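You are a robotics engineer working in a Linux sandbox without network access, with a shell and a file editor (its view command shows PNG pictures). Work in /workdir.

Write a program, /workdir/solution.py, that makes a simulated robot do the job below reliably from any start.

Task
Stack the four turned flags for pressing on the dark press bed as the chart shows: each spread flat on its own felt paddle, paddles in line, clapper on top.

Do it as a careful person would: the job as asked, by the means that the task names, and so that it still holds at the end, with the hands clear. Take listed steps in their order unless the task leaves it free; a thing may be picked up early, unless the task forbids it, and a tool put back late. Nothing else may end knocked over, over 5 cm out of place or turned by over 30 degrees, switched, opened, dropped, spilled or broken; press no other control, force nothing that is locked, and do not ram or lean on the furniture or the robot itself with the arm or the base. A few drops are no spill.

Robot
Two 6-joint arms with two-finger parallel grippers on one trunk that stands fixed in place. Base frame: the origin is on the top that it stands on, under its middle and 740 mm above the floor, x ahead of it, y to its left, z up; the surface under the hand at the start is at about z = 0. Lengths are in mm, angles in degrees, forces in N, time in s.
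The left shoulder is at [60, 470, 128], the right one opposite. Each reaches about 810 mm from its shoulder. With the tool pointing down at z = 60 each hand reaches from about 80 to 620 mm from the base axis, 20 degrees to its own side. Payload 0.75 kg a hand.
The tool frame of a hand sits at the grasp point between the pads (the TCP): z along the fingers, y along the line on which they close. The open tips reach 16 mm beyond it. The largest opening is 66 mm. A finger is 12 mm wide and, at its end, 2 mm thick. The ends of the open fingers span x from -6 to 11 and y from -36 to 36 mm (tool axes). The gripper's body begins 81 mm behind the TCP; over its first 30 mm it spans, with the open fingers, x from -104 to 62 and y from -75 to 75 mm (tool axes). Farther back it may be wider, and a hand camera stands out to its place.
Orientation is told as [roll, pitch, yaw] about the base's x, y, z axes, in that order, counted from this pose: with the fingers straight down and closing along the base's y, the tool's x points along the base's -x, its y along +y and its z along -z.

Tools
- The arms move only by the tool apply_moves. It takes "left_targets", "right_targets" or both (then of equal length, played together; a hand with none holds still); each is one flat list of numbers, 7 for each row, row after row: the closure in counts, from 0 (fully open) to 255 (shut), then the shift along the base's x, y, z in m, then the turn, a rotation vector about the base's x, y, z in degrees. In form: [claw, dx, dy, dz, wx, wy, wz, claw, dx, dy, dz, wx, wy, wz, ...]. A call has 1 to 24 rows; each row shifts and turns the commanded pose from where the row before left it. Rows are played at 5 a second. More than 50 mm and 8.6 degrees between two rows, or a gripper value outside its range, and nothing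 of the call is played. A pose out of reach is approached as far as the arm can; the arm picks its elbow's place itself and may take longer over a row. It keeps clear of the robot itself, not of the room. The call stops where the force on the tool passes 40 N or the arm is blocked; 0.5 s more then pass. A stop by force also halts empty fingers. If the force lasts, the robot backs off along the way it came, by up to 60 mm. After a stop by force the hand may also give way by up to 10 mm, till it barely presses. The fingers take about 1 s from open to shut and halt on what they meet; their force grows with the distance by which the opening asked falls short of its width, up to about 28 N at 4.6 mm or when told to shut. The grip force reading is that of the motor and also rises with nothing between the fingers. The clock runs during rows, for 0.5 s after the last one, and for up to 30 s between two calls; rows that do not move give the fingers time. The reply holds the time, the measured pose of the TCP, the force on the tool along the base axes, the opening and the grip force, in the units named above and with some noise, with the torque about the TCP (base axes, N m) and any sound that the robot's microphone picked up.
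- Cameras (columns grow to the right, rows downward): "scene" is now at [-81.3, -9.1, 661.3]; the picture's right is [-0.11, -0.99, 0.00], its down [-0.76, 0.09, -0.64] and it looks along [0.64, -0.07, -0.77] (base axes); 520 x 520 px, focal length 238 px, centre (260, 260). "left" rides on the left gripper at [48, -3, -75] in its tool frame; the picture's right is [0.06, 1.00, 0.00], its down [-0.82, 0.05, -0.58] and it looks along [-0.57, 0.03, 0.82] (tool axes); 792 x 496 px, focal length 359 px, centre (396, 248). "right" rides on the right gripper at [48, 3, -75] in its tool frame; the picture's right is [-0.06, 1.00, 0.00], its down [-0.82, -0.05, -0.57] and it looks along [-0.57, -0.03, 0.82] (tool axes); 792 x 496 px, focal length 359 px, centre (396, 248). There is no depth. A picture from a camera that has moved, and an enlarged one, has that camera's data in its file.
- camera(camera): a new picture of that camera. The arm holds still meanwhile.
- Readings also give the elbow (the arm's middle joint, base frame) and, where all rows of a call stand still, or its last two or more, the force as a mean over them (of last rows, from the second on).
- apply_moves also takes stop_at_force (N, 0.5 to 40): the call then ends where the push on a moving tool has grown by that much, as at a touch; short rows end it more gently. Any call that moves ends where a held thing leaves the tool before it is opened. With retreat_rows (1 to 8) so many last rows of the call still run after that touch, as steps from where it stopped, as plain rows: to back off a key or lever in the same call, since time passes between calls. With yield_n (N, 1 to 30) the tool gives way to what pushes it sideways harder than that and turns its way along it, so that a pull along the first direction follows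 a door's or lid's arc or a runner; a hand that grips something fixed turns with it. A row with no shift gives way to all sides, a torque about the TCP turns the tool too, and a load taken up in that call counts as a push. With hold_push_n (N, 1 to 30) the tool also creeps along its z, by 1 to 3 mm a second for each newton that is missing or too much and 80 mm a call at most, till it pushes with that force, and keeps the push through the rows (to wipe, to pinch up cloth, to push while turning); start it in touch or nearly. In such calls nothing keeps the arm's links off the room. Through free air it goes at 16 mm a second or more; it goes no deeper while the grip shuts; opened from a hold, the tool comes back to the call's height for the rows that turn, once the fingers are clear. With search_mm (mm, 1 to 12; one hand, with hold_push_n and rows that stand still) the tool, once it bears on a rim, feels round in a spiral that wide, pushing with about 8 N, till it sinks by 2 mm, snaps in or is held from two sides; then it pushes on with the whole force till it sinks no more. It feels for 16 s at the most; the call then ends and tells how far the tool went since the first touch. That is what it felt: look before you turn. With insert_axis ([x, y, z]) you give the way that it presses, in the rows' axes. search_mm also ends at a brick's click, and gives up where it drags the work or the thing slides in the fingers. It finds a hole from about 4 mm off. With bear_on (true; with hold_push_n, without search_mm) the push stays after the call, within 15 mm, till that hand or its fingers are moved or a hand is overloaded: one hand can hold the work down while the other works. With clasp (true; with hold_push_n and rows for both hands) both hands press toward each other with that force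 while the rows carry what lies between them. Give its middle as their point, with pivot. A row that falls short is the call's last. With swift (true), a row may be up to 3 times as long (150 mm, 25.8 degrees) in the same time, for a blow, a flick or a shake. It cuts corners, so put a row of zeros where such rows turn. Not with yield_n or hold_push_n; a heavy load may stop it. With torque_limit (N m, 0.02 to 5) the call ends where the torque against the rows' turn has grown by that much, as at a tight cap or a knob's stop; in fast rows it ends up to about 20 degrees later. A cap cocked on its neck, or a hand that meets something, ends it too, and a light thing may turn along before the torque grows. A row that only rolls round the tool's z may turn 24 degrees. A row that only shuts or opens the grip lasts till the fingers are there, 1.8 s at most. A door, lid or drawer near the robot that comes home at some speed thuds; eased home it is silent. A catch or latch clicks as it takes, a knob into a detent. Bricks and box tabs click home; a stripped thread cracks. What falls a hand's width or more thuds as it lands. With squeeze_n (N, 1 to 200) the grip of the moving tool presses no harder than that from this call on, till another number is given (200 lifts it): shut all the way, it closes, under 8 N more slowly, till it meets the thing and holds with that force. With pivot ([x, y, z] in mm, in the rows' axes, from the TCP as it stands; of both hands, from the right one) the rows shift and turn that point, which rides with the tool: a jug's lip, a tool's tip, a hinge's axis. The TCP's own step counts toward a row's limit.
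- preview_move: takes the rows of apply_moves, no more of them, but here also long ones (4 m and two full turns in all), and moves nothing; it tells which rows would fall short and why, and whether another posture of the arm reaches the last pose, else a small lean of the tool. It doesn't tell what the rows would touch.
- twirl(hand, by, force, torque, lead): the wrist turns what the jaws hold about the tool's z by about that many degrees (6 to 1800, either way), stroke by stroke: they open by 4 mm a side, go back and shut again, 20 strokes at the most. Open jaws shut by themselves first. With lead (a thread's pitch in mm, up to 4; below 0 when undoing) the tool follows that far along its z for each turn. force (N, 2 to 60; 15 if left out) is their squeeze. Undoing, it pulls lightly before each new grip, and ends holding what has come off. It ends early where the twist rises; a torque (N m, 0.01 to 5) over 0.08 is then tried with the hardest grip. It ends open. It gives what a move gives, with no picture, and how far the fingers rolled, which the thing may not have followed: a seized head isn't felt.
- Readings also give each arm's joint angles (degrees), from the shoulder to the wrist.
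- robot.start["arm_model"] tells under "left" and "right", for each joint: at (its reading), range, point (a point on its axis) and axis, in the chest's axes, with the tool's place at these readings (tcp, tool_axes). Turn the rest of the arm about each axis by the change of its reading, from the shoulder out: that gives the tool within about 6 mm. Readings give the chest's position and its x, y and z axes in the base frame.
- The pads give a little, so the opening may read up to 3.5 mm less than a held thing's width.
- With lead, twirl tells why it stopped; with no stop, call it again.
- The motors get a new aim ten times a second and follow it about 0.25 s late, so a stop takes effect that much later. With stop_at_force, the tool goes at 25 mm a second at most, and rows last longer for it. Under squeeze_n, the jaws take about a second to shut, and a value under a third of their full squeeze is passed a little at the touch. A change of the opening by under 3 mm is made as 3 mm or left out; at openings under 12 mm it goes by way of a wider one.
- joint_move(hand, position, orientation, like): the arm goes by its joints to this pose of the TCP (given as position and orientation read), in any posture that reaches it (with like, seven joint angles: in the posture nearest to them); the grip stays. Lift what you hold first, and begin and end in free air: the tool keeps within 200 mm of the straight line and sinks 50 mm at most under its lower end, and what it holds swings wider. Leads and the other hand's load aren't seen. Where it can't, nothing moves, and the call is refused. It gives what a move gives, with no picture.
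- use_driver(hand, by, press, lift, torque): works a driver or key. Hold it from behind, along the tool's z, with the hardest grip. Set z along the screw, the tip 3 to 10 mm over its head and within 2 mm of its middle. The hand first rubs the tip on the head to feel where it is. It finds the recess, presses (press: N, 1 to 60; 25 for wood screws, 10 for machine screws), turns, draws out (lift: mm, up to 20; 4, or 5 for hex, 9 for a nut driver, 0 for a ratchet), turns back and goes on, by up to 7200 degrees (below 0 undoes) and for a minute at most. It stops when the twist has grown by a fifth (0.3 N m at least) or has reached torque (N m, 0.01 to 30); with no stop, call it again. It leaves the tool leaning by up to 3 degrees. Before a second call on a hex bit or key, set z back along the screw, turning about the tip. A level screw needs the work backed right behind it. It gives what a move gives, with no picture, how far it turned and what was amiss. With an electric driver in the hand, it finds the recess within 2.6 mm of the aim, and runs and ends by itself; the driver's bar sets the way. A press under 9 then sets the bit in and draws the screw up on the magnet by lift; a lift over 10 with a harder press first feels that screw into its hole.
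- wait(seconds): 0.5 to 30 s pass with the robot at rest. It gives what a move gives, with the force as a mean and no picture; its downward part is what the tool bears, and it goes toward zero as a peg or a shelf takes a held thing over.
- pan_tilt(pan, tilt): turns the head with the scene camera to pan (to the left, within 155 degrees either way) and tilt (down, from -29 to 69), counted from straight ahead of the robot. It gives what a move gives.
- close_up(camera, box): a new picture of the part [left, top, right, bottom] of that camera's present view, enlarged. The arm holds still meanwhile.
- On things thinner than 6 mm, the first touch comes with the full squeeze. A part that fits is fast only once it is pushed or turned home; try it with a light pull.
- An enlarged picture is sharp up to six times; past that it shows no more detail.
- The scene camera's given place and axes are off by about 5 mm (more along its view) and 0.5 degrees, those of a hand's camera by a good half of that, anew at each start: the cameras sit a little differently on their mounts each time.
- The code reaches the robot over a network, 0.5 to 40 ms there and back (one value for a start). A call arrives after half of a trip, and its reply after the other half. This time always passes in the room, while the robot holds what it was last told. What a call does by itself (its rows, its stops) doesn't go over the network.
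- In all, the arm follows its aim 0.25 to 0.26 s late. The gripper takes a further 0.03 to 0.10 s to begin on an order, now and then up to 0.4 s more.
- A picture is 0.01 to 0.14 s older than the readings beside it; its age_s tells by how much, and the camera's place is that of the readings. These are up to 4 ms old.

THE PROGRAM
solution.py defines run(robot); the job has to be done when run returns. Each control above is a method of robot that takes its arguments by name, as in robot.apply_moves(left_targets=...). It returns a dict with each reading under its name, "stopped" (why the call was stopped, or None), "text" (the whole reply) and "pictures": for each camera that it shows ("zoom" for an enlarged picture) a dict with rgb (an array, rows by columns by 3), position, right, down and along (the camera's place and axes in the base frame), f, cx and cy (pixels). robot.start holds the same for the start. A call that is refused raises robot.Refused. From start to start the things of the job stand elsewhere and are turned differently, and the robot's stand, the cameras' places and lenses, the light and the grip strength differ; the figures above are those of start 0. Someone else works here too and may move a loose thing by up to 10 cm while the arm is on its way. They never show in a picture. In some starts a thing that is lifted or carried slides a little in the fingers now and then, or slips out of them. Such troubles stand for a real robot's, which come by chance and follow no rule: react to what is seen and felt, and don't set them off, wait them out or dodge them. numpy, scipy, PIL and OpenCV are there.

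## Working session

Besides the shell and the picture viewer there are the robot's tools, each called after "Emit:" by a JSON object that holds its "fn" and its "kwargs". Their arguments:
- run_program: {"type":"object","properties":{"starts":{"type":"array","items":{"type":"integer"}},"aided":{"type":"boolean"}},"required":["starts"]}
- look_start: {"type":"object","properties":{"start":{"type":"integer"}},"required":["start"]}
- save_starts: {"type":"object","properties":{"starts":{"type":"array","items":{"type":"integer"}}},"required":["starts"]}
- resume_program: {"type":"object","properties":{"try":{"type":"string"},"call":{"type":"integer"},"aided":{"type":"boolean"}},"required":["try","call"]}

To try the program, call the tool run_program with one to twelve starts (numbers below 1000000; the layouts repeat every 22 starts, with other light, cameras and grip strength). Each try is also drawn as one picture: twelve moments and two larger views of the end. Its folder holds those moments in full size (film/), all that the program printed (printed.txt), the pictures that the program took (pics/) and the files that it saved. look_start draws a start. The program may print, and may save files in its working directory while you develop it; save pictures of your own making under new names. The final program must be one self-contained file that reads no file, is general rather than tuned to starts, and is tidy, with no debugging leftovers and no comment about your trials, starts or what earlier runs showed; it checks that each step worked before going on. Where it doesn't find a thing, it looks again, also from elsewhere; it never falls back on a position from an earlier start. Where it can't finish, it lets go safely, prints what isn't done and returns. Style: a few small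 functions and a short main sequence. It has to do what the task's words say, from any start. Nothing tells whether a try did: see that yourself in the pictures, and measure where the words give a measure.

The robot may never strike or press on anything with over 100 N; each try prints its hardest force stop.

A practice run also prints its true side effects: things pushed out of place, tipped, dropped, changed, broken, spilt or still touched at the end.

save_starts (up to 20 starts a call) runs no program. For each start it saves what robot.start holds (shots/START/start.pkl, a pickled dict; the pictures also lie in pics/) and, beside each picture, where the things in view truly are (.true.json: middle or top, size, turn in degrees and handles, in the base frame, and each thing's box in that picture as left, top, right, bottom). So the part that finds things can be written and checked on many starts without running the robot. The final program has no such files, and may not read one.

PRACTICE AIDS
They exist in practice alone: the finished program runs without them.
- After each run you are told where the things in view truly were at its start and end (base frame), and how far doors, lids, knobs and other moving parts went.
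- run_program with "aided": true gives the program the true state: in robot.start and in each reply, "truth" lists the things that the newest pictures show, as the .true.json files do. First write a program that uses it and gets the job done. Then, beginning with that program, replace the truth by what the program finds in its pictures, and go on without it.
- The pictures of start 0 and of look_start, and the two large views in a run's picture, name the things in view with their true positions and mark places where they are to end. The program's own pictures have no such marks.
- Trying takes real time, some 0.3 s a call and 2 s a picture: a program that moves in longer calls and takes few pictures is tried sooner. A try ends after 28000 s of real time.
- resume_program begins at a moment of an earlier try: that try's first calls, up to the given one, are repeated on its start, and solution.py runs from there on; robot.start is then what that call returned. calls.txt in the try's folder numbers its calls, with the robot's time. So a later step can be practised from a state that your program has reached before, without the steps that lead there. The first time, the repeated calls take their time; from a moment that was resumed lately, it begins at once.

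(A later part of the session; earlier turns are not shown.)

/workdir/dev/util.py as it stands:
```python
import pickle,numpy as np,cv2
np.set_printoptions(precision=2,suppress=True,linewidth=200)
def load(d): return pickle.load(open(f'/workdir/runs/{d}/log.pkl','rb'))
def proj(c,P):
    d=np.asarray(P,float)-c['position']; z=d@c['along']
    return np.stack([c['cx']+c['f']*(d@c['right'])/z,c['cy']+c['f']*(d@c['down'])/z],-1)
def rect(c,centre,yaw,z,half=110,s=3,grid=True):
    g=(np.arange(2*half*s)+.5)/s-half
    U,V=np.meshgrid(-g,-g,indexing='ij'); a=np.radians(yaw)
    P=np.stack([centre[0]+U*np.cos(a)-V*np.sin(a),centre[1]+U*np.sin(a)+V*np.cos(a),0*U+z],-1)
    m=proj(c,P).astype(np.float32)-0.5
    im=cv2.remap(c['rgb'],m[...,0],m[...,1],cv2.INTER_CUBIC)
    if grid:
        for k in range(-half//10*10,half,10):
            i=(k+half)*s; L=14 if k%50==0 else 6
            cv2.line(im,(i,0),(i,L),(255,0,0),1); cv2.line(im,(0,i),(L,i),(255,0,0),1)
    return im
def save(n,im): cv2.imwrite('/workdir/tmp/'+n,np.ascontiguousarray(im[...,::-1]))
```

```bash
cd /workdir && ls runs | tail -12; for s in 12 8 10; do echo == $s; grep -n -B8 -A3 '!!' runs/039_start$s/dev.txt | cut -c1-200 | head -40; done; cat tmp/show.py tmp/pp.py tmp/out.py
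```

```text
037_start6
037_start8
038_start10
038_start12
038_start15
038_start17
038_start6
038_start9
039_start10
039_start12
039_start8
039_start9
== 12
179-168 t209     move r (344 -231 77|92 t0.2) n1 [-0.3  0.5  0.9 -0.  -0.1  0.1] F [ 5.  3. -1.]
180-169 t210       step (344 -231 72|92 t0.2) [ 0.9 -1.1 -2.4] Fz 4.0
181-170 t211       step (344 -231 70|92 t0.2) [ 0.6 -1.1 -1.6] Fz 4.4
182-171 t211       step (344 -231 68|92 t0.2) [ 0.4 -1.3 -1.7] Fz 4.4
183-172 t212       step (344 -231 66|92 t0.2) [ 0.8 -1.  -2. ] Fz 3.2
184-173 t213       step (344 -231 64|92 t0.2) [ 0.5 -1.  -2.3] Fz 3.9
185-174 t214       step (344 -231 62|92 t0.2) [ 0.5 -0.8 -3.6] Fz 14.0
186-175 t215     press (343 -231 65|92 t0.2) gap 13.2 F [-1.8, -1.2, 1.0]
187:176 t216 !! stopped in row 1 (right hand): the force on the tool passed its limit at 51 N (the readings are from after the stop); the commanded pose is now the measured one None
188-176 t216   xx press the right arm was stopped: stopped in row 1 (right hand): the force on the tool passed its limit at 51 N (the readings are from after the stop); the commanded pose is now the m
189-176 t216   xx move_flag the right arm was stopped: stopped in row 1 (right hand): the force on the tool passed its limit at 51 N (the readings are from after the stop); the commanded pose is now t
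190-176 t216 OUT a felt star 0 XX (np.float64(44.070965498840614), np.float64(71.0), np.float64(96.2991241263119), 0.6) the right arm was stopped: stopped in row 1 (right
== 8
128-120 t160   look r [-0.1 -1.4  0.4  0.1 -0.1 -0. ] 383/404 holly 52/61 (353 -224 47|-9 t0.0) err[5 5 -1|2] T 1.0
129-120 t160   RES holly [[48, -40, 13], [47, 35, 13], [-52, -4, 13]] 1.0 52/61
130-122 t162     move r (363 -226 74|81 t0.0) n1 [ 0.8 -0.8 -0.8  0.  -0.1 -0.2] F [-0.  0.  3.]
131-123 t163       step (363 -226 69|81 t0.0) [ 0.1 -0.3 -1.4] Fz 3.0
132-124 t164       step (363 -226 67|81 t0.0) [-0.7  0.6 -0.9] Fz 3.5
133-125 t165       step (363 -226 65|81 t0.0) [-0.4  0.8 -2.1] Fz 2.0
134-126 t166       step (363 -226 63|81 t0.0) [-0.8  0.3 -2.6] Fz 7.3
135-127 t167     press (364 -226 65|81 t0.2) gap 30.0 F [-4.0, -2.3, 7.9]
136:128 t168 !! stopped in row 1 (right hand): the force on the tool passed its limit at 54 N (the readings are from after the stop); the commanded pose is now the measured one None
137-128 t168   xx press the right arm was stopped: stopped in row 1 (right hand): the force on the tool passed its limit at 54 N (the readings are from after the stop); the commanded pose is now the m
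138-128 t168   xx move_flag the right arm was stopped: stopped in row 1 (right hand): the force on the tool passed its limit at 54 N (the readings are from after the stop); the commanded pose is now t
139-128 t168 OUT c table holly 0 XX (np.float64(99.14761721796445), np.float64(75.13321502504735), np.float64(53.0570215068354), 1.0) the right arm was stopped: stopped in row 1 (right
== 10
268-246 t316   look r [ 1.7 -0.8 -0.1  0.3 -0.1  0. ] 532/570 forest 52/61 (381 -243 47|10 t0.0) err[2 5 -4|5] T 1.0
269-246 t316   RES forest [[52, -28, 21], [36, 38, 13], [-46, -29, 12]] 1.0 52/61
270-249 t320     move r (391 -241 74|100 t0.0) n2 [ 0.2  0.5  0.3 -0.1 -0.2 -0. ] F [-7. -6. -1.]
271-250 t321       step (391 -241 69|100 t0.0) [-0.6  0.2 -0.7] Fz 3.8
272-251 t321       step (391 -241 67|100 t0.0) [-0.8 -0.2 -0.5] Fz 2.4
273-252 t322       step (391 -241 65|100 t0.0) [-0.7 -0.  -1.2] Fz 3.8
274-253 t323       step (391 -241 63|100 t0.0) [-1.  -0.1 -1.7] Fz 9.9
275-254 t324     press (392 -241 64|100 t0.3) gap 30.1 F [-1.9, -2.0, 6.2]
276:255 t325 !! stopped in row 1 (right hand): the force on the tool passed its limit at 65 N (the readings are from after the stop); the commanded pose is now the measured one None
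277-255 t325   xx press the right arm was stopped: stopped in row 1 (right hand): the force on the tool passed its limit at 65 N (the readings are from after the stop); the commanded pose is now the m
278-255 t325   xx move_flag the right arm was stopped: stopped in row 1 (right hand): the force on the tool passed its limit at 65 N (the readings are from after the stop); the commanded pose is now t
279-255 t325 OUT c table forest 0 XX (np.float64(96.33275663033837), np.float64(68.0294054067798), np.float64(64.02384423917572), 1.0) the right arm was stopped: stopped in row 1 (right
# usage: show.py run cols scale call...
exec(open('/workdir/tmp/common.py').read())
import pickle
run_,cols,sc=sys.argv[1],int(sys.argv[2]),float(sys.argv[3]); L=load(run_); K={k['call']:k for k in pickle.load(open(f'/workdir/runs/{run_}/looks.pkl','rb'))}; ims=[]
for c in sys.argv[4:]:
    raw=c.endswith('r'); c=int(c.strip('r')); P=list(L[c][2]['pictures'].values())[0]; im=P['rgb'].copy()
    if c in K and not raw:
        k=K[c]; v=View(P,k['carrier'],k['mount'])
        for f in moving_parts(k['gap']): v.mask(apply(k['carrier'],f))
        T=[Thing(a,b) for a,b,_,_ in k['things']]
        for t,(_,_,m,s) in zip(T,k['things']): t.matched,t.shown=m,s
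        im=draw(v,im,T); cv2.drawContours(im,cv2.findContours(np.uint8(v.clear),cv2.RETR_LIST,cv2.CHAIN_APPROX_SIMPLE)[0],-1,(0,255,0),1)
    im=cv2.resize(im,(int(792*sc),int(496*sc)),interpolation=cv2.INTER_AREA); cv2.putText(im,str(c),(5,20),0,.7,(255,255,0),2); ims.append(im)
ims+=[ims[0]*0]*(-len(ims)%cols)
save('a.png',np.vstack([np.hstack(ims[i:i+cols]) for i in range(0,len(ims),cols)]))
import sys,pickle
exec(open('/workdir/src/a_geometry.py').read()); exec(open('/workdir/src/b_vision.py').read())
s=open('/workdir/dev/hook.py').read(); exec(s[:s.index('class Log')])
L=pickle.load(open(f'/workdir/runs/{sys.argv[1]}/log.pkl','rb'))
for i in range(int(sys.argv[2]),int(sys.argv[3])):
    n,k,r=L[i]
    if r.get('pictures'):
        print(i,[ '%s(%.0f %.0f %.1f|%.0f t%s)'%(t.kind[:3],*t.place,heading(t.pose),t.raw.get('tilt','')) for t in true_things(r) if t.place[2]>25 or t.kind=='bed'])
    else: print(i,n,{a:b for a,b in k.items() if 'targets' not in a},r.get('right_position'),r.get('right_contact_force'),r.get('right_finger_gap'),r.get('sound'))
import glob,sys,collections
D=collections.defaultdict(list)
for f in sorted(sum([glob.glob(f'/workdir/runs/{p}*/dev.txt') for p in sys.argv[1:]],[])):
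    for l in open(f):
        w=l.split()
        if 'Traceback' in l: print(f,l)
        if len(w)>3 and w[2]=='OUT':
            if w[7]=='XX': print(f[14:25],l.strip()[:150])
            else: D[w[3],w[4]].append('%sx%s%s'%(w[7],w[8],'' if float(w[10])>.985 else '!'))
for k in sorted(D): print(*k,len(D[k]),' '.join(sorted(D[k],key=lambda s:int(s.split('x')[0]))))
```

```bash
cd /workdir && python3 tmp/out.py 039; cat tmp/common.py; cat tmp/st3.py; cat tmp/st.py
```

```text
039_start10 255 t325 OUT c table forest 0 XX (np.float64(96.33275663033837), np.float64(68.0294054067798), np.float64(64.02384423917572), 1.0) the right arm was s
039_start12 176 t216 OUT a felt star 0 XX (np.float64(44.070965498840614), np.float64(71.0), np.float64(96.2991241263119), 0.6) the right arm was stopped: stopped
039_start12 524 t636 OUT b table holly 2 XX (np.float64(71.75130660831202), np.float64(60.40695324215582), np.float64(70.05747678398961), 0.87) the holly is not w
039_start12 551 t670 OUT d felt forest 2 XX (np.float64(97.37812896128165), np.float64(74.95331880577403), np.float64(-40.700875873688105), 1.0) the forest is not
039_start8/ 128 t168 OUT c table holly 0 XX (np.float64(99.14761721796445), np.float64(75.13321502504735), np.float64(53.0570215068354), 1.0) the right arm was st
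039_start8/ 368 t453 OUT a table star 1 XX (np.float64(97.41663102366043), np.float64(74.24284477308234), np.float64(2.9757737099497708), 1.0) the star is not whe
039_start9/ 114 t158 OUT a table holly 0 XX (np.float64(90.23580220732788), np.float64(65.19202405202648), np.float64(129.04966143364948), 0.99) the holly is not 
039_start9/ 143 t204 OUT b felt star 0 XX (np.float64(99.56153875869938), np.float64(75.05997601918082), np.float64(-43.70100005005331), 1.0) the star is not wher
039_start9/ 178 t247 OUT c felt forest 0 XX (np.float64(98.6154146165801), np.float64(74.32361670424818), np.float64(-43.70100005005331), 1.0) the forest is not w
a felt 12 89x49 89x62! 90x70 90x66 94x73 96x74 97x68 97x75 97x75 98x63 98x67 99x69
a table 10 90x50 96x75 97x72 97x75 97x72 98x67 98x69 98x69 98x74 99x60
b felt 11 92x69 93x69 95x76 96x74 97x75 97x47 97x74 97x75 97x70 98x67 98x65
b table 10 95x74 96x44 96x69 97x67 97x68 97x74 97x75 97x70 97x73 98x72
c felt 11 93x72 94x43 94x63 95x71 96x68 96x71 96x74 96x75 97x64 98x74 99x75
c table 9 93x48 95x62 96x72 96x75 96x73 97x72 97x74 97x67 98x75
d felt 11 87x73 89x64! 91x42! 91x53! 91x73 95x71 96x74 97x75 97x75 98x75 99x68
d table 11 87x54! 89x47! 93x71 93x65 96x74 96x69 96x75 97x70 98x66 98x75 99x59
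import sys,time,glob; sys.path.insert(0,'/workdir/dev')
from util import load,save
for f in ('a_geometry','b_vision','c_arm'): exec(open(f'/workdir/src/{f}.py').read())
np.set_printoptions(precision=1,suppress=True,linewidth=200)
def truth(L,upto=None):
    T={}
    for n,k,r in L[:upto]:
        for t in r.get('truth',[]):
            c=np.array(t['centre'],float); nm=t['name']
            if 'paddle' in nm: T[nm,round(c[1]/10)]=Thing('paddle',pose(c[0],c[1],c[2]-7,t['yaw']+90)@pose(18))
            elif 'bed' in nm: T[nm]=Thing('bed',pose(c[0],c[1],c[2]-12,t['yaw']))
            elif 'board' in nm: T[nm]=Thing('board',pose(c[0],c[1],0,t['yaw']+90))
            elif 'clapper' in nm: T[nm]=Thing('clapper',pose(c[0],c[1],c[2]-28,t['yaw']+90))
            elif 'flag' in nm:
                C=np.array(t['own_corners'][:3]); m=C.mean(0); d=m-C[2]; T[nm]=Thing(nm.split()[1],pose(m[0],m[1],0,np.degrees(np.arctan2(d[1],d[0]))))
    return list(T.values())
def mosaic(L):
    Z=[r['pictures']['zoom'] for n,k,r in L if n=='close_up'][:3]
    return dict(Z[0],rgb=np.hstack([z['rgb'] for z in Z]))
def draw(view,rgb,things):
    im=rgb.copy()
    for t in things:
        for u,v in view.project(outline(view,t,things)[:,:3]): cv2.circle(im,(int(u*8),int(v*8)),9,(255,0,255) if t.confirmed else (255,0,0),-1,cv2.LINE_AA,3)
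    return im
SYM=dict(bed=90,clapper=180,board=180)
def cmp(t,T):
    o=min([o for o in T if o.kind==t.kind],key=lambda o:norm(o.place-t.place)); return np.r_[t.place-o.place,wrapped(heading(t.pose)-heading(o.pose),SYM.get(t.kind,360)),tilt(t.pose)]
RUNS=['012_start0']+['013_start%d'%i for i in (1,4,9,12,14,16,19)]
exec(open('/workdir/src/d_cell.py').read()); exec(open('/workdir/src/e_task.py').read())
class Fake:
    def __init__(s,L): s.L=L; s.start=L[0][2]; s.z=[r for n,k,r in L if n=='close_up']
    def pan_tilt(s,**k): pass
    def camera(s,camera): return [r for n,k,r in s.L if n=='camera'][0] if camera=='scene' else s.pic
    def close_up(s,**k): return s.z.pop(0)
Cell.park=lambda s,a:None
exec(open('/workdir/tmp/common.py').read())
import pickle
D={**pickle.load(open('/workdir/tmp/d1.pkl','rb')),**pickle.load(open('/workdir/tmp/d2.pkl','rb'))}; out=[]
for key,(shown,col,rgb) in D.items():
    if shown.sum()<50: continue
    d=col-np.median(col[shown],0); a=[]
    for name in('felt','wood'):
        step=COLOURS[name]-COLOURS['bed']; m=np.uint8(shown&(norm(d-step,axis=2)<norm(d,axis=2))); m=cv2.morphologyEx(m,cv2.MORPH_OPEN,np.ones((3,3))); a.append(int(m.sum()*4))
    im=rgb*shown[...,None]; out.append((sum(a),key,a,int(shown.sum()*4),im))
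out.sort(key=lambda o:-o[0]); print(len(D),len(out))
for o in out[:20]: print(o[1:4],end='; ')
ims=[cv2.putText(cv2.resize(o[4].astype(np.uint8),(200,200)),'%s %d'%(o[1][0][1:].replace('start',''),o[1][1]),(2,14),0,.5,(255,255,0),1) for o in out[:18]]
save('a.png',np.vstack([np.hstack(ims[i:i+6]) for i in range(0,18,6)]))
# stray-paddle scores on recorded views
exec(open('/workdir/tmp/common.py').read())
import pickle
def things_of(k):
    return [Thing(a,b,CREASED[a] if a in PRINTS and b[2,3]>30 else None) for a,b,_,_ in k['things']]
def views(r):
    L=load(r); K=pickle.load(open(f'/workdir/runs/{r}/looks.pkl','rb'))
    done=[int(l.split()[0]) for l in open(f'/workdir/runs/{r}/dev.txt') if ' DONE paddle' in l and int(l.split()[-1])>1 or ' DONE clapper' in l]
    for k in K:
        if k['call'] in done:
            P=list(L[k['call']][2]['pictures'].values())[0]; v=View(P,k['carrier'],k['mount'])
            for f in moving_parts(k['gap']): v.mask(apply(k['carrier'],f))
            yield k['call'],v,things_of(k),P['rgb']
    F=Fake(L); c=Cell(F); c.survey(); z=[i for i,(n,_,_) in enumerate(L) if n=='close_up']
    if z[-1]>K[-1]['call']:
        F.z=[L[i][2] for i in z[-3:]]; v=c.overview(); yield z[-1],v,things_of(K[-1]),mosaic([L[i] for i in z[-3:]])['rgb']
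def scores(view,things,M=6):
    paddles=sorted([t for t in things if t.kind=='paddle' and t.place[2]>30],key=lambda t:t.place[2]); out=[]
    if not paddles: return out
    top=max([t for t in things if t.shape.boxes],key=lambda t:t.place[2])
    for back,front,half,height,_ in SHAPES['paddle'].boxes:
        corners=[*product((back-M,front+M),(-half-M,half+M),(0,height))]
        view.mask(np.vstack([apply(p.pose,corners) for p in paddles]))
    for p in paddles:
        if p is top: continue
        others=[t for t in things if t is not p]
        for start in candidates(view,others,p.shape,p.place[2],around(p.place,170),3):
            s=Thing('paddle',start); s.pose=fit(view,others+[s],{s:FLAT})[2][s]
            out.append((int(s.matched),int(s.shown),int(p.place[2]),between(p.pose,s.pose)[[0,1,5]].round().astype(int).tolist(),s))
    return sorted(out,key=lambda o:o[1]-3*o[0])
if __name__=='__main__':
  for r in sys.argv[1:]:
    print(r[2:],end=': ')
    try:
        for call,v,T,rgb in views(r):
            S=scores(v,T); print(call,*(S[0][:4] if S and S[0][0]>=12 else '-'),end=' | ')
    except Exception as e: print('ERR',repr(e)[:60],end='')
    print(flush=True)
```

```bash
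cd /workdir && ls runs/039_start8 runs/039_start8/film | head -30; python3 tmp/pp.py 039_start8 120 135; python3 tmp/pp.py 039_start10 246 262; python3 tmp/pp.py 039_start12 165 184
```

```text
runs/039_start8:
calls.txt
dev.txt
film
film.png
log.pkl
looks.pkl
pics
printed.txt
solution.py

runs/039_start8/film:
00_0s.png
01_44s.png
02_82s.png
03_122s.png
04_176s.png
05_246s.png
06_305s.png
07_425s.png
08_585s.png
09_724s.png
10_846s.png
11_924s.png
120 ['pad(335 -223 36.0|-11 t0)', 'hol(348 -229 48.0|-10 t)', 'bed(325 -221 12.0|-11 t0)']
121 apply_moves {'squeeze_n': 200} [355.5, -229.3, 86.2] [1.9, 1.0, 2.3] 29.6 None
122 apply_moves {} [357.2, -228.4, 73.6] [-0.3, 0.2, 3.1] 29.6 None
123 apply_moves {} [357.9, -228.8, 69.2] [-0.6, 1.3, 3.0] 29.6 None
124 apply_moves {} [358.6, -229.7, 66.7] [1.2, 1.2, 3.5] 29.6 None
125 apply_moves {} [358.3, -229.9, 65.9] [-1.5, -1.8, 2.0] 29.6 None
126 apply_moves {} [358.7, -229.4, 64.4] [-1.1, -1.1, 7.3] 29.8 None
127 apply_moves {'hold_push_n': 5, 'insert_axis': [0, 0, -1]} [358.8, -229.3, 64.4] [-4.0, -2.3, 7.9] 30.0 None
128 apply_moves {'hold_push_n': 5, 'insert_axis': [0, 0, -1], 'squeeze_n': 8} [359.9, -229.1, 65.8] [1.9, 1.4, 0.8] 22.2 None
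129 apply_moves {'squeeze_n': 200} [359.2, -229.4, 66.0] [-2.9, -2.2, 0.2] 30.4 None
130 apply_moves {} [360.8, -229.2, 130.9] [0.8, -0.1, -4.3] 30.4 None
131 apply_moves {'squeeze_n': 200} [361.5, -228.6, 133.9] [1.8, 1.8, -3.1] 42.6 None
132 apply_moves {} [396.7, -392.5, 94.1] [0.6, -0.2, 3.3] 42.2 None
133 ['pad(335 -223 36.0|-11 t0)', 'hol(386 -400 58.0|0 t)', 'bed(325 -221 12.0|-11 t0)']
134 apply_moves {} [399.3, -395.1, 41.9] [0.5, 0.4, 3.4] 42.2 None
246 ['pad(367 -238 36.0|-16 t0)', 'for(379 -248 50.3|5 t)', 'bed(357 -235 12.0|-106 t0)']
247 apply_moves {'squeeze_n': 200} [391.1, -245.2, 90.2] [1.6, 1.0, 2.9] 30.0 None
248 apply_moves {} [391.6, -244.1, 75.8] [1.3, 0.7, 4.2] 30.0 None
249 apply_moves {} [391.1, -244.5, 73.7] [-7.3, -6.0, -1.4] 30.0 None
250 apply_moves {} [391.9, -244.2, 69.7] [1.3, 0.6, 3.8] 30.0 None
251 apply_moves {} [392.1, -243.8, 67.5] [1.2, 0.3, 2.4] 30.0 None
252 apply_moves {} [392.0, -244.0, 66.2] [0.9, 0.4, 3.8] 30.0 None
253 apply_moves {} [392.3, -243.9, 64.7] [2.3, 0.8, 9.9] 30.2 None
254 apply_moves {'hold_push_n': 5, 'insert_axis': [0, 0, -1]} [392.4, -244.1, 64.7] [-1.9, -2.0, 6.2] 30.1 None
255 apply_moves {'hold_push_n': 5, 'insert_axis': [0, 0, -1], 'squeeze_n': 8} [393.0, -243.4, 66.4] [0.6, 0.5, 1.3] 27.2 None
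256 apply_moves {'squeeze_n': 200} [393.3, -243.5, 66.6] [-0.7, -0.5, -0.8] 30.1 None
257 apply_moves {} [393.7, -243.0, 131.1] [0.5, 0.9, -4.2] 30.2 None
258 apply_moves {'squeeze_n': 200} [394.0, -243.3, 131.4] [0.8, 0.5, 1.9] 66.0 None
259 apply_moves {} [389.3, -503.8, 95.9] [0.6, 0.7, 2.8] 66.0 None
260 ['pad(367 -238 36.0|-16 t0)', 'for(382 -247 50.3|4 t)', 'bed(357 -235 12.0|-106 t0)']
261 apply_moves {} [390.0, -506.7, 45.4] [1.2, 0.3, 4.0] 66.0 None
165 apply_moves {} [351.2, -242.6, 76.9] [6.6, 5.0, 0.5] 3.4 None
166 apply_moves {} [349.8, -243.3, 75.2] [7.2, 5.6, -0.6] 3.4 None
167 apply_moves {'squeeze_n': 200} [349.7, -243.4, 75.2] [5.5, 3.7, -1.6] 13.2 None
168 apply_moves {} [349.6, -243.5, 75.3] [5.2, 2.8, -1.1] 13.2 None
169 apply_moves {} [348.5, -241.9, 73.6] [2.0, 1.4, 4.0] 13.2 None
170 apply_moves {} [348.8, -241.9, 70.8] [0.5, 2.0, 4.4] 13.2 None
171 apply_moves {} [349.0, -241.7, 68.9] [0.2, 1.5, 4.4] 13.2 None
172 apply_moves {} [348.6, -242.0, 67.2] [1.0, 1.9, 3.2] 13.2 None
173 apply_moves {} [348.9, -242.0, 65.5] [1.8, 1.8, 3.9] 13.2 None
174 apply_moves {} [348.9, -242.2, 64.8] [1.8, 0.0, 14.0] 13.7 None
175 apply_moves {'hold_push_n': 2, 'insert_axis': [0, 0, -1]} [347.9, -243.0, 64.9] [-1.8, -1.2, 1.0] 13.2 None
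176 apply_moves {'hold_push_n': 2, 'insert_axis': [0, 0, -1], 'squeeze_n': 200} [348.1, -242.7, 67.4] [-4.1, -3.7, 0.5] 16.2 None
177 apply_moves {} [350.0, -241.4, 129.8] [0.8, 0.8, -5.6] 38.0 None
178 apply_moves {'squeeze_n': 200} [350.1, -241.1, 130.7] [0.6, 0.2, -4.3] 65.9 None
179 apply_moves {} [265.2, -520.5, 97.0] [6.9, -0.1, 1.8] 65.9 None
180 ['pad(321 -239 36.0|1 t0)', 'bed(312 -238 12.0|-89 t0)']
181 apply_moves {} [264.7, -520.4, 37.8] [0.0, 1.2, 2.7] 65.9 None
182 ['pad(321 -239 36.0|1 t0)', 'bed(312 -238 12.0|-89 t0)']
183 apply_moves {'squeeze_n': 200} [264.3, -520.1, 36.7] [-1.5, 0.2, 2.9] 30.0 None
```

```bash
cd /workdir && cat tmp/fl.py tmp/var.py tmp/fl2.py; python3 tmp/fl.py 037; python3 tmp/fl.py 035;  python3 tmp/var.py 038; cat dev/e14.py
```

```text
exec(open('/workdir/tmp/common.py').read())
import pickle,re
s=open('/workdir/dev/hook.py').read(); exec(s[s.index('def true_things'):s.index('class Log')])
def lie(r,kind):
    T=true_things(r); O=[o for o in T if o.kind==kind and o.place[2]>35]
    if not O: return None
    o=O[0]; below=[p for p in T if p.kind=='paddle' and 5<o.place[2]-p.place[2]<26 and norm((p.place-o.place)[:2])<60]
    if not below: return None
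    p=min(below,key=lambda p:abs(o.place[2]-p.place[2]-12)); C=apply(inv(p.pose),o.raw['own_corners'][:3])
    return dict(len=norm((C[:2].mean(0)-C[2])[:2]),w=norm((C[0]-C[1])[:2]),top=o.raw['top_z']-p.place[2],open=o.raw['lies_open'],C=C)
def cases(prefixes):
    for d in sorted(sum([glob.glob(f'/workdir/runs/{p}*') for p in prefixes],[])):
        r=d.split('/')[-1]; L=load(r); K={k['call']:k for k in pickle.load(open(d+'/looks.pkl','rb'))}
        for l in open(d+'/dev.txt'):
            m=re.match(r'(\d+) t\d+ DONE (deer|holly|star|forest)',l)
            if m and int(m[1]) in K:
                c,kind=int(m[1]),m[2]; first=lie(L[c][2],kind); later=[x for x in (lie(q[2],kind) for q in L[c:] if q[2].get('pictures')) if x]
                if first: yield r,c,kind,L[c][2],K[c],first,later[-1]
if __name__=='__main__':
    out=[]
    for r,c,kind,rep,k,a,b in cases(sys.argv[1:]):
        t=[t for t in k['things'] if t[0]==kind][0]
        out.append((b['open'],b['len']*b['w'],'%s %d %s %d/%d laid len %.0f w %.0f top %.0f o%.2f -> len %.0f w %.0f o%.2f'%(r[1:],c,kind[:2],t[2],t[3],a['len'],a['w'],a['top'],a['open'],b['len'],b['w'],b['open'])))
    out.sort(key=lambda o:o[1]); print(len(out)); [print(o[2]) for o in out[:24]]
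exec(open('/workdir/tmp/fl.py').read().split("if __name__")[0])
out=[]
for r,c,kind,rep,k,a,b in cases(sys.argv[1:]):
    V=[l.split() for l in open(f'/workdir/runs/{r}/dev.txt') if ' VAR ' in l and int(l.split()[0])<c and l.split()[-1]==kind]
    out.append('v%s %s %d %s n%d laid %.0fx%.0f top %.0f o%.2f base %.0f y %.0f -> %.0fx%.0f o%.2f'%(V[-1][3] if V else '-',r[1:].replace('start',''),c,kind[:2],len(V),a['len'],a['w'],a['top'],a['open'],a['C'][:2,0].mean(),a['C'][:,1].mean(),b['len'],b['w'],b['open']))
print(*sorted(out),sep='\n')
exec(open('/workdir/tmp/fl.py').read().split("if __name__")[0])
def top_view(rep,k,kind,px=2):
    P=list(rep['pictures'].values())[0]; v=View(P,k['carrier'],k['mount'])
    f=[t for t in k['things'] if t[0]==kind][0]; pad=min([t for t in k['things'] if t[0]=='paddle'],key=lambda t:norm(t[1][:3,3]-f[1][:3,3]+(0,0,11)))
    X,Y=np.meshgrid(np.arange(70,-70,-1/px),np.arange(-52,52,1/px)); pts=apply(pad[1],np.dstack([X,Y,0*X+12]))
    return sample(P['rgb'],v.project(pts))
if __name__=='__main__':
    out=[]
    for r,c,kind,rep,k,a,b in cases(sys.argv[1:]):
        im=top_view(rep,k,kind); cv2.putText(im,'%s %.0fx%.0f>%.0fx%.0f o%.2f'%(r[1:].replace('start',''),a['len'],a['w'],b['len'],b['w'],b['open']),(2,14),0,.5,(255,255,0),1,cv2.LINE_AA); out.append((b['len']*b['w'],im))
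    out.sort(key=lambda o:o[0]); ims=[o[1] for o in out[:20]+out[-5:]]
    save('a.png',np.vstack([np.hstack(ims[i:i+5]) for i in range(0,25,5)]))
24
37_start10 55 de 42/63 laid len 78 w 72 top 32 o0.85 -> len 75 w 56 o0.76
37_start5 198 st 51/66 laid len 53 w 74 top 21 o1.00 -> len 60 w 75 o1.00
37_start10 325 fo 57/66 laid len 83 w 73 top 31 o0.95 -> len 87 w 62 o0.96
37_start10 227 st 60/66 laid len 86 w 71 top 29 o0.96 -> len 89 w 72 o1.00
37_start17 288 fo 64/66 laid len 93 w 73 top 25 o1.00 -> len 93 w 73 o1.00
37_start5 274 fo 42/66 laid len 86 w 72 top 28 o0.93 -> len 93 w 75 o1.00
37_start5 124 ho 57/66 laid len 88 w 71 top 27 o0.97 -> len 93 w 75 o1.00
37_start11 58 de 40/66 laid len 85 w 58 top 33 o0.87 -> len 96 w 73 o1.00
37_start17 55 de 50/66 laid len 84 w 74 top 27 o0.93 -> len 96 w 75 o1.00
37_start11 185 st 64/66 laid len 88 w 72 top 27 o0.97 -> len 97 w 74 o1.00
37_start13 119 ho 53/66 laid len 92 w 67 top 31 o1.00 -> len 98 w 74 o1.00
37_start17 211 st 65/66 laid len 86 w 74 top 27 o0.97 -> len 97 w 75 o1.00
37_start17 128 ho 53/66 laid len 97 w 60 top 28 o1.00 -> len 98 w 74 o1.00
37_start13 70 de 54/66 laid len 90 w 74 top 26 o1.00 -> len 98 w 75 o1.00
37_start8 57 de 62/66 laid len 93 w 75 top 23 o1.00 -> len 98 w 75 o1.00
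37_start13 202 st 64/66 laid len 93 w 74 top 23 o1.00 -> len 98 w 75 o1.00
37_start5 72 de 58/66 laid len 88 w 69 top 33 o0.97 -> len 99 w 75 o1.00
37_start13 275 fo 62/66 laid len 93 w 74 top 22 o1.00 -> len 99 w 75 o1.00
37_start11 266 fo 64/66 laid len 92 w 75 top 23 o1.00 -> len 98 w 76 o1.00
37_start8 296 fo 61/66 laid len 92 w 75 top 23 o1.00 -> len 99 w 75 o1.00
37_start8 192 st 64/66 laid len 92 w 74 top 23 o1.00 -> len 98 w 76 o1.00
37_start11 108 ho 66/66 laid len 93 w 75 top 23 o1.00 -> len 99 w 75 o1.00
37_start8 111 ho 64/66 laid len 93 w 74 top 22 o1.00 -> len 99 w 75 o1.00
37_start10 146 ho 63/66 laid len 94 w 74 top 23 o1.00 -> len 100 w 76 o1.00
16
35_start1 275 st 51/66 laid len 52 w 74 top 26 o1.00 -> len 59 w 76 o1.00
35_start1 67 de 62/66 laid len 85 w 72 top 29 o0.95 -> len 88 w 61 o0.93
35_start16 118 ho 46/66 laid len 88 w 66 top 35 o0.91 -> len 93 w 62 o1.00
35_start16 271 fo 60/66 laid len 87 w 69 top 35 o0.99 -> len 97 w 74 o1.00
35_start19 354 fo 45/66 laid len 84 w 72 top 31 o0.97 -> len 98 w 74 o1.00
35_start14 129 ho 65/66 laid len 89 w 75 top 27 o1.00 -> len 98 w 75 o1.00
35_start19 253 st 57/66 laid len 88 w 72 top 30 o1.00 -> len 97 w 75 o1.00
35_start14 212 st 53/66 laid len 93 w 73 top 25 o1.00 -> len 97 w 75 o1.00
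35_start14 288 fo 58/66 laid len 86 w 73 top 27 o1.00 -> len 98 w 75 o1.00
35_start19 172 ho 56/66 laid len 85 w 73 top 29 o1.00 -> len 98 w 75 o1.00
35_start19 77 de 63/66 laid len 93 w 74 top 22 o1.00 -> len 98 w 75 o1.00
35_start1 352 fo 63/66 laid len 86 w 74 top 27 o1.00 -> len 98 w 75 o1.00
35_start16 69 de 61/66 laid len 93 w 74 top 22 o1.00 -> len 99 w 75 o1.00
35_start16 200 st 64/66 laid len 93 w 74 top 23 o1.00 -> len 98 w 76 o1.00
35_start14 54 de 59/66 laid len 93 w 74 top 22 o1.00 -> len 99 w 75 o1.00
35_start1 186 ho 66/66 laid len 92 w 75 top 25 o1.00 -> len 100 w 75 o1.00
v0 38_10 206 st n1 laid 88x74 top 26 o1.00 base 52 y 1 -> 98x75 o1.00
v0 38_12 317 fo n1 laid 82x73 top 28 o0.95 base 42 y -5 -> 84x65 o0.88
v0 38_15 204 st n1 laid 88x72 top 29 o0.99 base 47 y -0 -> 96x75 o1.00
v0 38_17 62 de n1 laid 96x60 top 25 o1.00 base 49 y -2 -> 98x69 o1.00
v0 38_6 129 ho n1 laid 90x75 top 26 o1.00 base 47 y 4 -> 82x74 o1.00
v0 38_9 304 st n1 laid 97x75 top 18 o1.00 base 44 y 2 -> 100x75 o1.00
v1 38_10 288 fo n1 laid 95x74 top 22 o1.00 base 45 y -2 -> 98x74 o1.00
v1 38_12 60 de n1 laid 85x74 top 25 o0.99 base 40 y 3 -> 89x75 o1.00
v1 38_15 282 fo n1 laid 97x72 top 25 o1.00 base 46 y -2 -> 99x73 o1.00
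v1 38_17 146 ho n1 laid 97x74 top 19 o1.00 base 39 y -0 -> 99x75 o1.00
v1 38_6 208 st n1 laid 96x72 top 26 o1.00 base 42 y 3 -> 96x72 o1.00
v1 38_9 386 fo n1 laid 90x74 top 25 o1.00 base 42 y -3 -> 97x75 o1.00
v2 38_10 61 de n1 laid 97x67 top 23 o1.00 base 43 y -0 -> 99x73 o1.00
v2 38_12 116 ho n1 laid 98x75 top 19 o1.00 base 37 y 0 -> 99x76 o1.00
v2 38_15 73 de n1 laid 96x75 top 19 o1.00 base 46 y 1 -> 98x75 o1.00
v2 38_17 230 st n1 laid 84x74 top 26 o0.99 base 39 y -4 -> 94x72 o1.00
v2 38_9 65 de n1 laid 89x73 top 23 o1.00 base 34 y 2 -> 97x73 o1.00
v3 38_10 121 ho n1 laid 98x76 top 18 o1.00 base 40 y -2 -> 100x75 o1.00
v3 38_12 223 st n1 laid 97x75 top 19 o1.00 base 39 y -1 -> 98x76 o1.00
v3 38_15 131 ho n1 laid 98x75 top 19 o1.00 base 48 y -1 -> 99x75 o1.00
v3 38_17 323 fo n1 laid 95x74 top 22 o1.00 base 41 y -1 -> 98x75 o1.00
v3 38_6 81 de n1 laid 95x73 top 22 o1.00 base 43 y 2 -> 101x73 o1.00
v3 38_9 200 ho n3 laid 89x49 top 34 o1.00 base 34 y -1 -> 98x54 o1.00
_so=spread_out
def spread_out(arm,goal):
    v=(CHART_ORDER.index(arm.load.kind)+int(LOG.start['right_position'][0]*10))%4; LOG.say('VAR',v,arm.load.kind)
    if v==0: return _so(arm,goal)
    arm.move(goal@pose(6,z=20)@arm.grip,8,within=2.5); hand=goal@arm.grip
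    if v==3:
        arm.move(raised(hand,11),8,within=1.5); arm.fingers(13)
    f,o={1:(2.5,32),2:(5,38),3:(4,38)}[v]
    arm.touch_down(hand,f); arm.opening=o; arm.press(f,5,squeeze_n=200)
```

```bash
cd /workdir && python3 - <<'E'
import json,glob
f=sorted(glob.glob('shots/0/pics/*scene*.true.json'))[0]
d=json.load(open(f))
for t in (d if isinstance(d,list) else d.get('things',d)):
    if 'flag' in str(t.get('name','')): print(json.dumps(t)); break
print(type(d), d.keys() if isinstance(d,dict) else len(d))
E
```

```text
{"name": "turned deer flag", "centre": [394.0, -505.0, 1.0], "corners": [[320.0, -505.0, 1.0], [320.0, -505.0, 1.0], [420.0, -543.0, 1.0], [420.0, -467.0, 1.0]], "top_z": 2.0, "own_corners": [[420.0, -543.0, 1.0], [420.0, -467.0, 1.0], [320.0, -505.0, 1.0], [320.0, -505.0, 1.0]], "lies_open": 1.0, "box": [369, 260, 392, 283]}
<class 'dict'> dict_keys(['time_s', 'things'])
```

```bash
cd /workdir && awk '$1>=495 && $1<=526' runs/039_start12/dev.txt | cut -c1-170; python3 tmp/show.py 039_start12 3 0.55 503r 516r 524r 2>&1 | tail -1; python3 - <<'E'
import pickle
L=pickle.load(open('/workdir/runs/039_start12/log.pkl','rb'))
print([i for i in range(490,526) if L[i][2].get('pictures')])
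E
```

```text
495 t597       step (342 -231 65|92 t0.1) [-0.3 -0.5 -1.6] Fz 11.7
497 t599     move r (344 -232 127|92 t0.7) n1 [ 2.4 -0.3  3.7  0.3 -0.6  0. ] F [ 0. -0. -6.]
499 t600   look r [ 2.9 -1.4 -0.1 -0.   0.1 -0.2] 725/840 holly 54/66 (330 -229 47|-4 t0.0) err[2 4 -6|-5] T 1.0
499 t600   RES holly [[38, -28, 24], [43, 37, 15], [-58, 6, 13]] 1.0 54/66
499 t600 OUT b felt holly 2 98 65 13 1.00 fz 11.2 dz -0.6
499 t600 move_flag right holly (330 -229 47|-4 t0.0) grip (10 0 16|90 t0.0) to (262 -390 -0|-2 t0.0)
500 t602     move r (340 -230 138|86 t0.0) n1 [ 0.4  0.7  0.8  0.3 -0.  -0.2] F [-0. -1. -6.]
501 t602   look r [ 1.8 -1.6  0.2  0.  -0.   0. ] 776/867 holly 55/66 (330 -229 47|-4 t0.0) err[2 4 -6|-5] T 1.0
501 t602   RES holly [[38, -28, 24], [43, 37, 15], [-58, 6, 13]] 1.0 55/66
502 t603     move r (340 -230 88|86 t0.0) n1 [-0.8 -1.4 -4.6 -0.6  0.5  0.2] F [1. 1. 4.]
503 t603   look r [ 1.4 -0.8  1.9 -0.  -0.   0. ] 547/608 holly 50/64 (331 -231 47|0 t0.0) err[3 3 -6|0] T 1.0
503 t603   RES holly [[38, -28, 24], [43, 37, 15], [-58, 6, 13]] 1.0 50/64
505 t607     move r (341 -231 74|90 t0.0) n1 [-0.1 -0.8 -0.3 -0.1 -0.3  0.2] F [0. 2. 4.]
506 t608       step (341 -231 69|90 t0.0) [-0.3  0.3 -0.5] Fz 4.1
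507 t608       step (341 -231 67|90 t0.0) [-0.5  0.2 -0.5] Fz 4.3
508 t609       step (341 -231 65|90 t0.0) [-0.8  0.2 -2.4] Fz 18.7
509 t610     press (342 -231 67|90 t0.1) gap 29.8 F [0.1, -0.5, 3.2]
510 t613     press (341 -230 68|90 t0.1) gap 9.7 F [-3.4, -0.9, 6.3]
510 t613   hold gap 9.7
511 t615     move r (341 -230 153|90 t0.1) n1 [-0.7  1.3  1.3  0.5 -0.1 -0. ] F [-1. -0. -6.]
512 t615   look r [ 2.  -1.6 -1.7  0.   0.  -0.1] 448/495 holly 50/64 (334 -234 130|0 t0.5) err[-6 2 11|-3] T 0.81
512 t615   grip change [0. 0. 0. 0. 0. 0.] gap 6.1
513 t618     move r (206 -387 153|88 t0.1) n1 [ 1.5 -1.4 -6.4 -0.8  0.7 -0. ] F [5. 5. 2.]
514 t618   look r [ 0.8  0.2  1.3 -0.  -0.1  0.3] 384/464 holly 50/64 (198 -387 137|-2 t1.1) err[-3 1 7|-2] T 0.81
514 t618   grip change [0. 0. 0. 0. 0. 0.] gap 6.1
515 t622     move r (277 -390 41|88 t0.1) n1 [-0.6 -0.7  0.6  0.3 -0.2  0.1] F [-8. -1.  1.]
516 t624       step (271 -390 29|88 t0.1) [-1.8 -0.1  0.6] Fz 5.7
517 t625       step (271 -390 29|88 t0.1) [ 0.7 -0.1  0.9] Fz -3.2
517 t625     move r (271 -390 29|88 t0.1) n2 [ 0.7 -0.1  0.9 -0.  -0.   0.3] F [ 8.  2. -3.]
519 t631       step (271 -390 24|88 t0.1) [ 0.1 -0.6 -0.5] Fz 3.9
519 t631     move r (271 -390 24|88 t0.1) n1 [ 0.1 -0.6 -0.5 -0.  -0.1  0. ] F [1. 1. 4.]
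520 t632       step (271 -390 19|88 t0.1) [-0.4 -0.6 -0.3] Fz 5.9
522 t635     move r (272 -389 79|88 t0.3) n1 [-0.8 -0.   1.4  0.1  0.1  0.1] F [-1.  1. -6.]
524 t636   look r [ 3.  -1.4 -1.9  0.2  0.   0.1] 438/544 holly 25/64 (262 -390 -0|-2 t0.0) err[14 4 -36|3] T 0.87
524 t636   xx locate the holly is not where it was
524 t636   xx move_flag the holly is not where it was
524 t636 OUT b table holly 2 XX (np.float64(71.75130660831202), np.float64(60.40695324215582), np.float64(70.05747678398961), 0.87) the holly is not where it was
525 t638     move r (276 -391 137|88 t0.4) n1 [ 1.4 -1.1 -0.4 -0.  -0.   0.1] F [ 0.  0. -5.]
525 t638 move_flag right forest (249 -515 -0|-8 t0.0) grip (10 0 16|90 t0.0) to (333 -232 47|2 t0.0)
526 t640     move r (259 -516 91|82 t0.0) n1 [-0.2  0.5 -0.5  0.4  0.1 -0.6] F [1. 0. 4.]
IndexError: list index out of range
[499, 501, 503, 512, 514, 524]
```

```bash
cd /workdir && python3 tmp/show.py 039_start12 2 0.7 503r 512r 514r 524r
```

```text
(no output)
```

View /workdir/tmp/a.png

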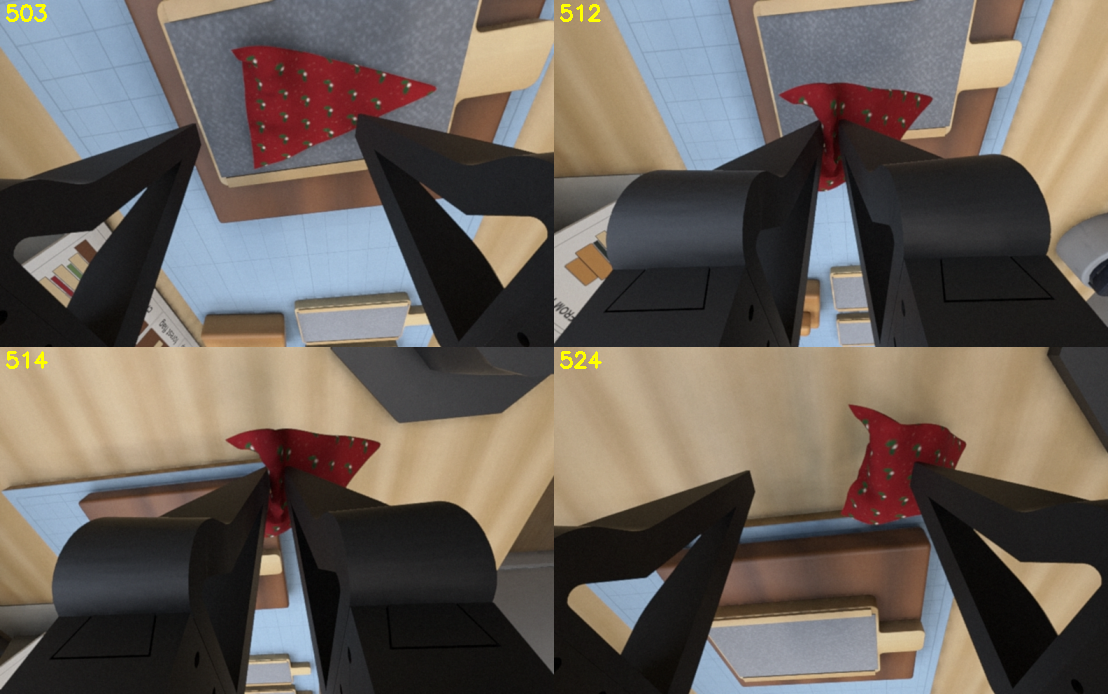

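```bash
cd /workdir && ls -la dev/ | cut -c25-; for f in dev/e9.py dev/e10.py dev/e11.py dev/e12.py dev/e13.py; do echo "--- $f"; head -c 1300 $f; done
```

```text
t 4096 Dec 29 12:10 .
t 4096 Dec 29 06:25 ..
t 2848 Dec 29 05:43 base.py
t 1138 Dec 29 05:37 e1.py
t  787 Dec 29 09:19 e10.py
t  478 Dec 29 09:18 e11.py
t 1699 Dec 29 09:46 e12.py
t 1809 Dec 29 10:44 e13.py
t  454 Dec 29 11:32 e14.py
t 2178 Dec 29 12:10 e15.py
t 1195 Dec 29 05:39 e2.py
t 1315 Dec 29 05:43 e3.py
t  903 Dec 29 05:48 e4.py
t 1238 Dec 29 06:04 e5.py
t 1612 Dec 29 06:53 e6.py
t 1903 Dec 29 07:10 e7.py
t  239 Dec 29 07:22 e8.py
t 2049 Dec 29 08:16 e9.py
t 5364 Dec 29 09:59 hook.py
t 1260 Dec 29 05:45 kin.py
t  828 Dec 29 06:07 log.py
t  957 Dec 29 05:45 util.py
t 4778 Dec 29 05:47 vis0.py
--- dev/e9.py
BEDS=[(326,-260),(315,-247),(378,-262),(325,-221),(321,-222),(357,-235),(319,-247),(312,-238)]
CONF=[(22,8,5),(30,4,5),(30,10,5),(38,2,5),(30,4,2.5),(22,4,2.5),(16,10,4),(38,8,3)]
def corners(name,ref,off):
    LOG.camera(camera='right'); O=[t for t in LOG.T if t.kind==name]
    if not O: return None,0
    return apply(inv(ref),np.array(O[0].raw['own_corners'][:3])+off),O[0].raw['lies_open']
def desc(C,o):
    if C is None: return '?'
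    b=C[1]-C[0]; m=C[:2].mean(0); d=m-C[2]
    return 'z%s by %.0f ay %.0f len %.0f mid%s %s'%(C[:,2].round().astype(int),np.degrees(np.arctan2(-b[0],b[1])),np.degrees(np.arctan2(d[1],d[0])),norm(d[:2]),C.mean(0)[:2].round().astype(int),o)
def _run(robot):
    b=[t for t in LOG.T if t.kind=='bed'][0].place[:2]; n=int(np.argmin(norm(np.array(BEDS)-b,axis=1)))
    cell=Cell(robot); cell.survey(); arm=cell.right
    for rnd in range(2):
      for i,name in enumerate(CHART_ORDER):
        c=(n*4+i+n//2)%8; op,x,force=CONF[c]
        try:
            flag=cell.nearest(name,np.zeros(3)); grip=pose(x,yaw=90)@TIPS
            if not has_room(cell,flag,flag.pose@grip,op): continue
            cell.approach(arm,flag,grip); off=flag.place-[t for t in LOG.T if t.kind==name][0].place; off[2]=0; goal=flag.pose
            arm.fingers(op); touch_down(arm,flag.pose--- dev/e10.py
import re
def _run(robot):
    cell=Cell(robot); arm=cell.left; cell.park(arm); here=arm.forward(arm.aim)[0]
    for z,lean,turn,claw in ((31,0,0,0),(31,0,0,128),(31,0,90,0),(31,24,0,0),(31,35,0,0),(80,0,0,0),(130,0,0,0),(31,0,-90,0)):
        out=[]
        for ang in (0,-20,-45,-70,-90):
            def at(r): return pose(60,470,z,ang)@pose(r,0,0)@pose(pitch=lean)@pose(yaw=turn)
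            P=[here,at(300),at(90)]; rows=[]
            for a,b in zip(P,P[1:]):
                t=between(a,b); rows+=[claw,*t[:3]/1000,*t[3:]]
            txt=robot.preview_move(left_targets=rows)['text']; m=re.search(r'\(row (\d): (.*?); short by ([\d.]+)',txt)
            out.append((m.group(1),m.group(2)[-10:],90+float(m.group(3))) if m else txt[:40])
        LOG.say('PV',z,lean,turn,claw,out)
--- dev/e11.py
import time
def run(robot):
    last=None
    for i in range(50):
        r=robot.close_up(camera='scene',box=[330,170,450,290]); time.sleep(0.02)
        now=[(t['name'][5:9],*np.round(t['centre']).astype(int).tolist(),t.get('yaw'),t.get('tilt',t.get('lies_open'))) for t in r['truth'] if ('padd' in t['name'] or 'holly' in t['name']) and t['centre'][1]<0]
        if now!=last: print(i,now[1:]); last=now
    r=robot.wait(seconds=0.5); print(r['time_s'],r['left_finger_gap'])
--- dev/e12.py
SQ=[5,9,13,7]
def corners(name,ref,off):
    LOG.camera(camera='right'); O=[t for t in LOG.T if t.kind==name]
    if not O: return None,0
    return apply(inv(ref),np.array(O[0].raw['own_corners'][:3])+off),O[0].raw['lies_open'],O[0].raw['top_z']
def desc(C,o,top=0):
    if C is None: return '?'
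    b=C[1]-C[0]; m=C[:2].mean(0); d=m-C[2]
    return 'z%s ay %.0f len %.0f w %.0f base %.0f top %.0f %s'%(C[:,2].round().astype(int),np.degrees(np.arctan2(d[1],d[0])),norm(d[:2]),norm(b[:2]),m[0],top,o)
def _run(robot):
    b=[t for t in LOG.T if t.kind=='bed'][0].place[:2]; n=int(b.sum())
    cell=Cell(robot); cell.survey(); arm=cell.right
    for i,name in enumerate(CHART_ORDER):
        sq=SQ[(i+n)%4]
        try:
            flag=cell.nearest(name,np.zeros(3)); grip=PINCHES[0]
            if not has_room(cell,flag,flag.pose@grip,30): continue
            cell.approach(arm,flag,grip); off=flag.place-[t for t in LOG.T if t.kind==name][0].place; off[2]=0; goal=flag.pose
            arm.fingers(PINCH); arm.touch_down(flag.pose@grip,5); arm.opening=0; t0=LOG.last['time_s']; arm.press(5,5,squeeze_n=sq); T=LOG.last['time_s']-t0
            cell.pinched.add(name); g=[(arm.gap,arm.squeeze)]
            take_hold(arm,flag,grip,-1,19); arm.move(raised(arm.pose,65),15); g.append((arm.gap,arm.squ--- dev/e13.py
CONF=[(-10,30),(-20,30),(-30,30),(-40,30),(-25,24),(-35,24),(-15,24),(-45,24)]
def corners(name,ref,off):
    LOG.camera(camera='right'); O=[t for t in LOG.T if t.kind==name]
    if not O: return None,0
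    return apply(inv(ref),np.array(O[0].raw['own_corners'][:3])+off),O[0].raw['lies_open'],O[0].raw['top_z']
def desc(C,o,top=0):
    if C is None: return '?'
    b=C[1]-C[0]; m=C[:2].mean(0); d=m-C[2]
    return 'z%s ay %.0f len %.0f w %.0f base %.0f top %.0f %s'%(C[:,2].round().astype(int),np.degrees(np.arctan2(d[1],d[0])),norm(d[:2]),norm(b[:2]),m[0],top,o)
def _run(robot):
    n=int(robot.start['right_position'][0]*10)
    cell=Cell(robot); cell.survey(); arm=cell.right
    for i,name in enumerate(CHART_ORDER):
        x,op=CONF[(i+n)%4+4*(n//4%2)]
        try:
            flag=cell.nearest(name,np.zeros(3)); grip=pose(x,yaw=90)@TIPS
            if not has_room(cell,flag,flag.pose@grip,30): continue
            cell.approach(arm,flag,grip); off=flag.place-[t for t in LOG.T if t.kind==name][0].place; off[2]=0; goal=flag.pose
            arm.fingers(op); arm.touch_down(flag.pose@grip,5); arm.opening=0; arm.press(5,5,squeeze_n=8)
            cell.pinched.add(name); g=[arm.gap]
            take_hold(arm,flag,grip,-1,19); arm.move(raised(arm.pose,85),15); g.append(arm.gap)
        
```

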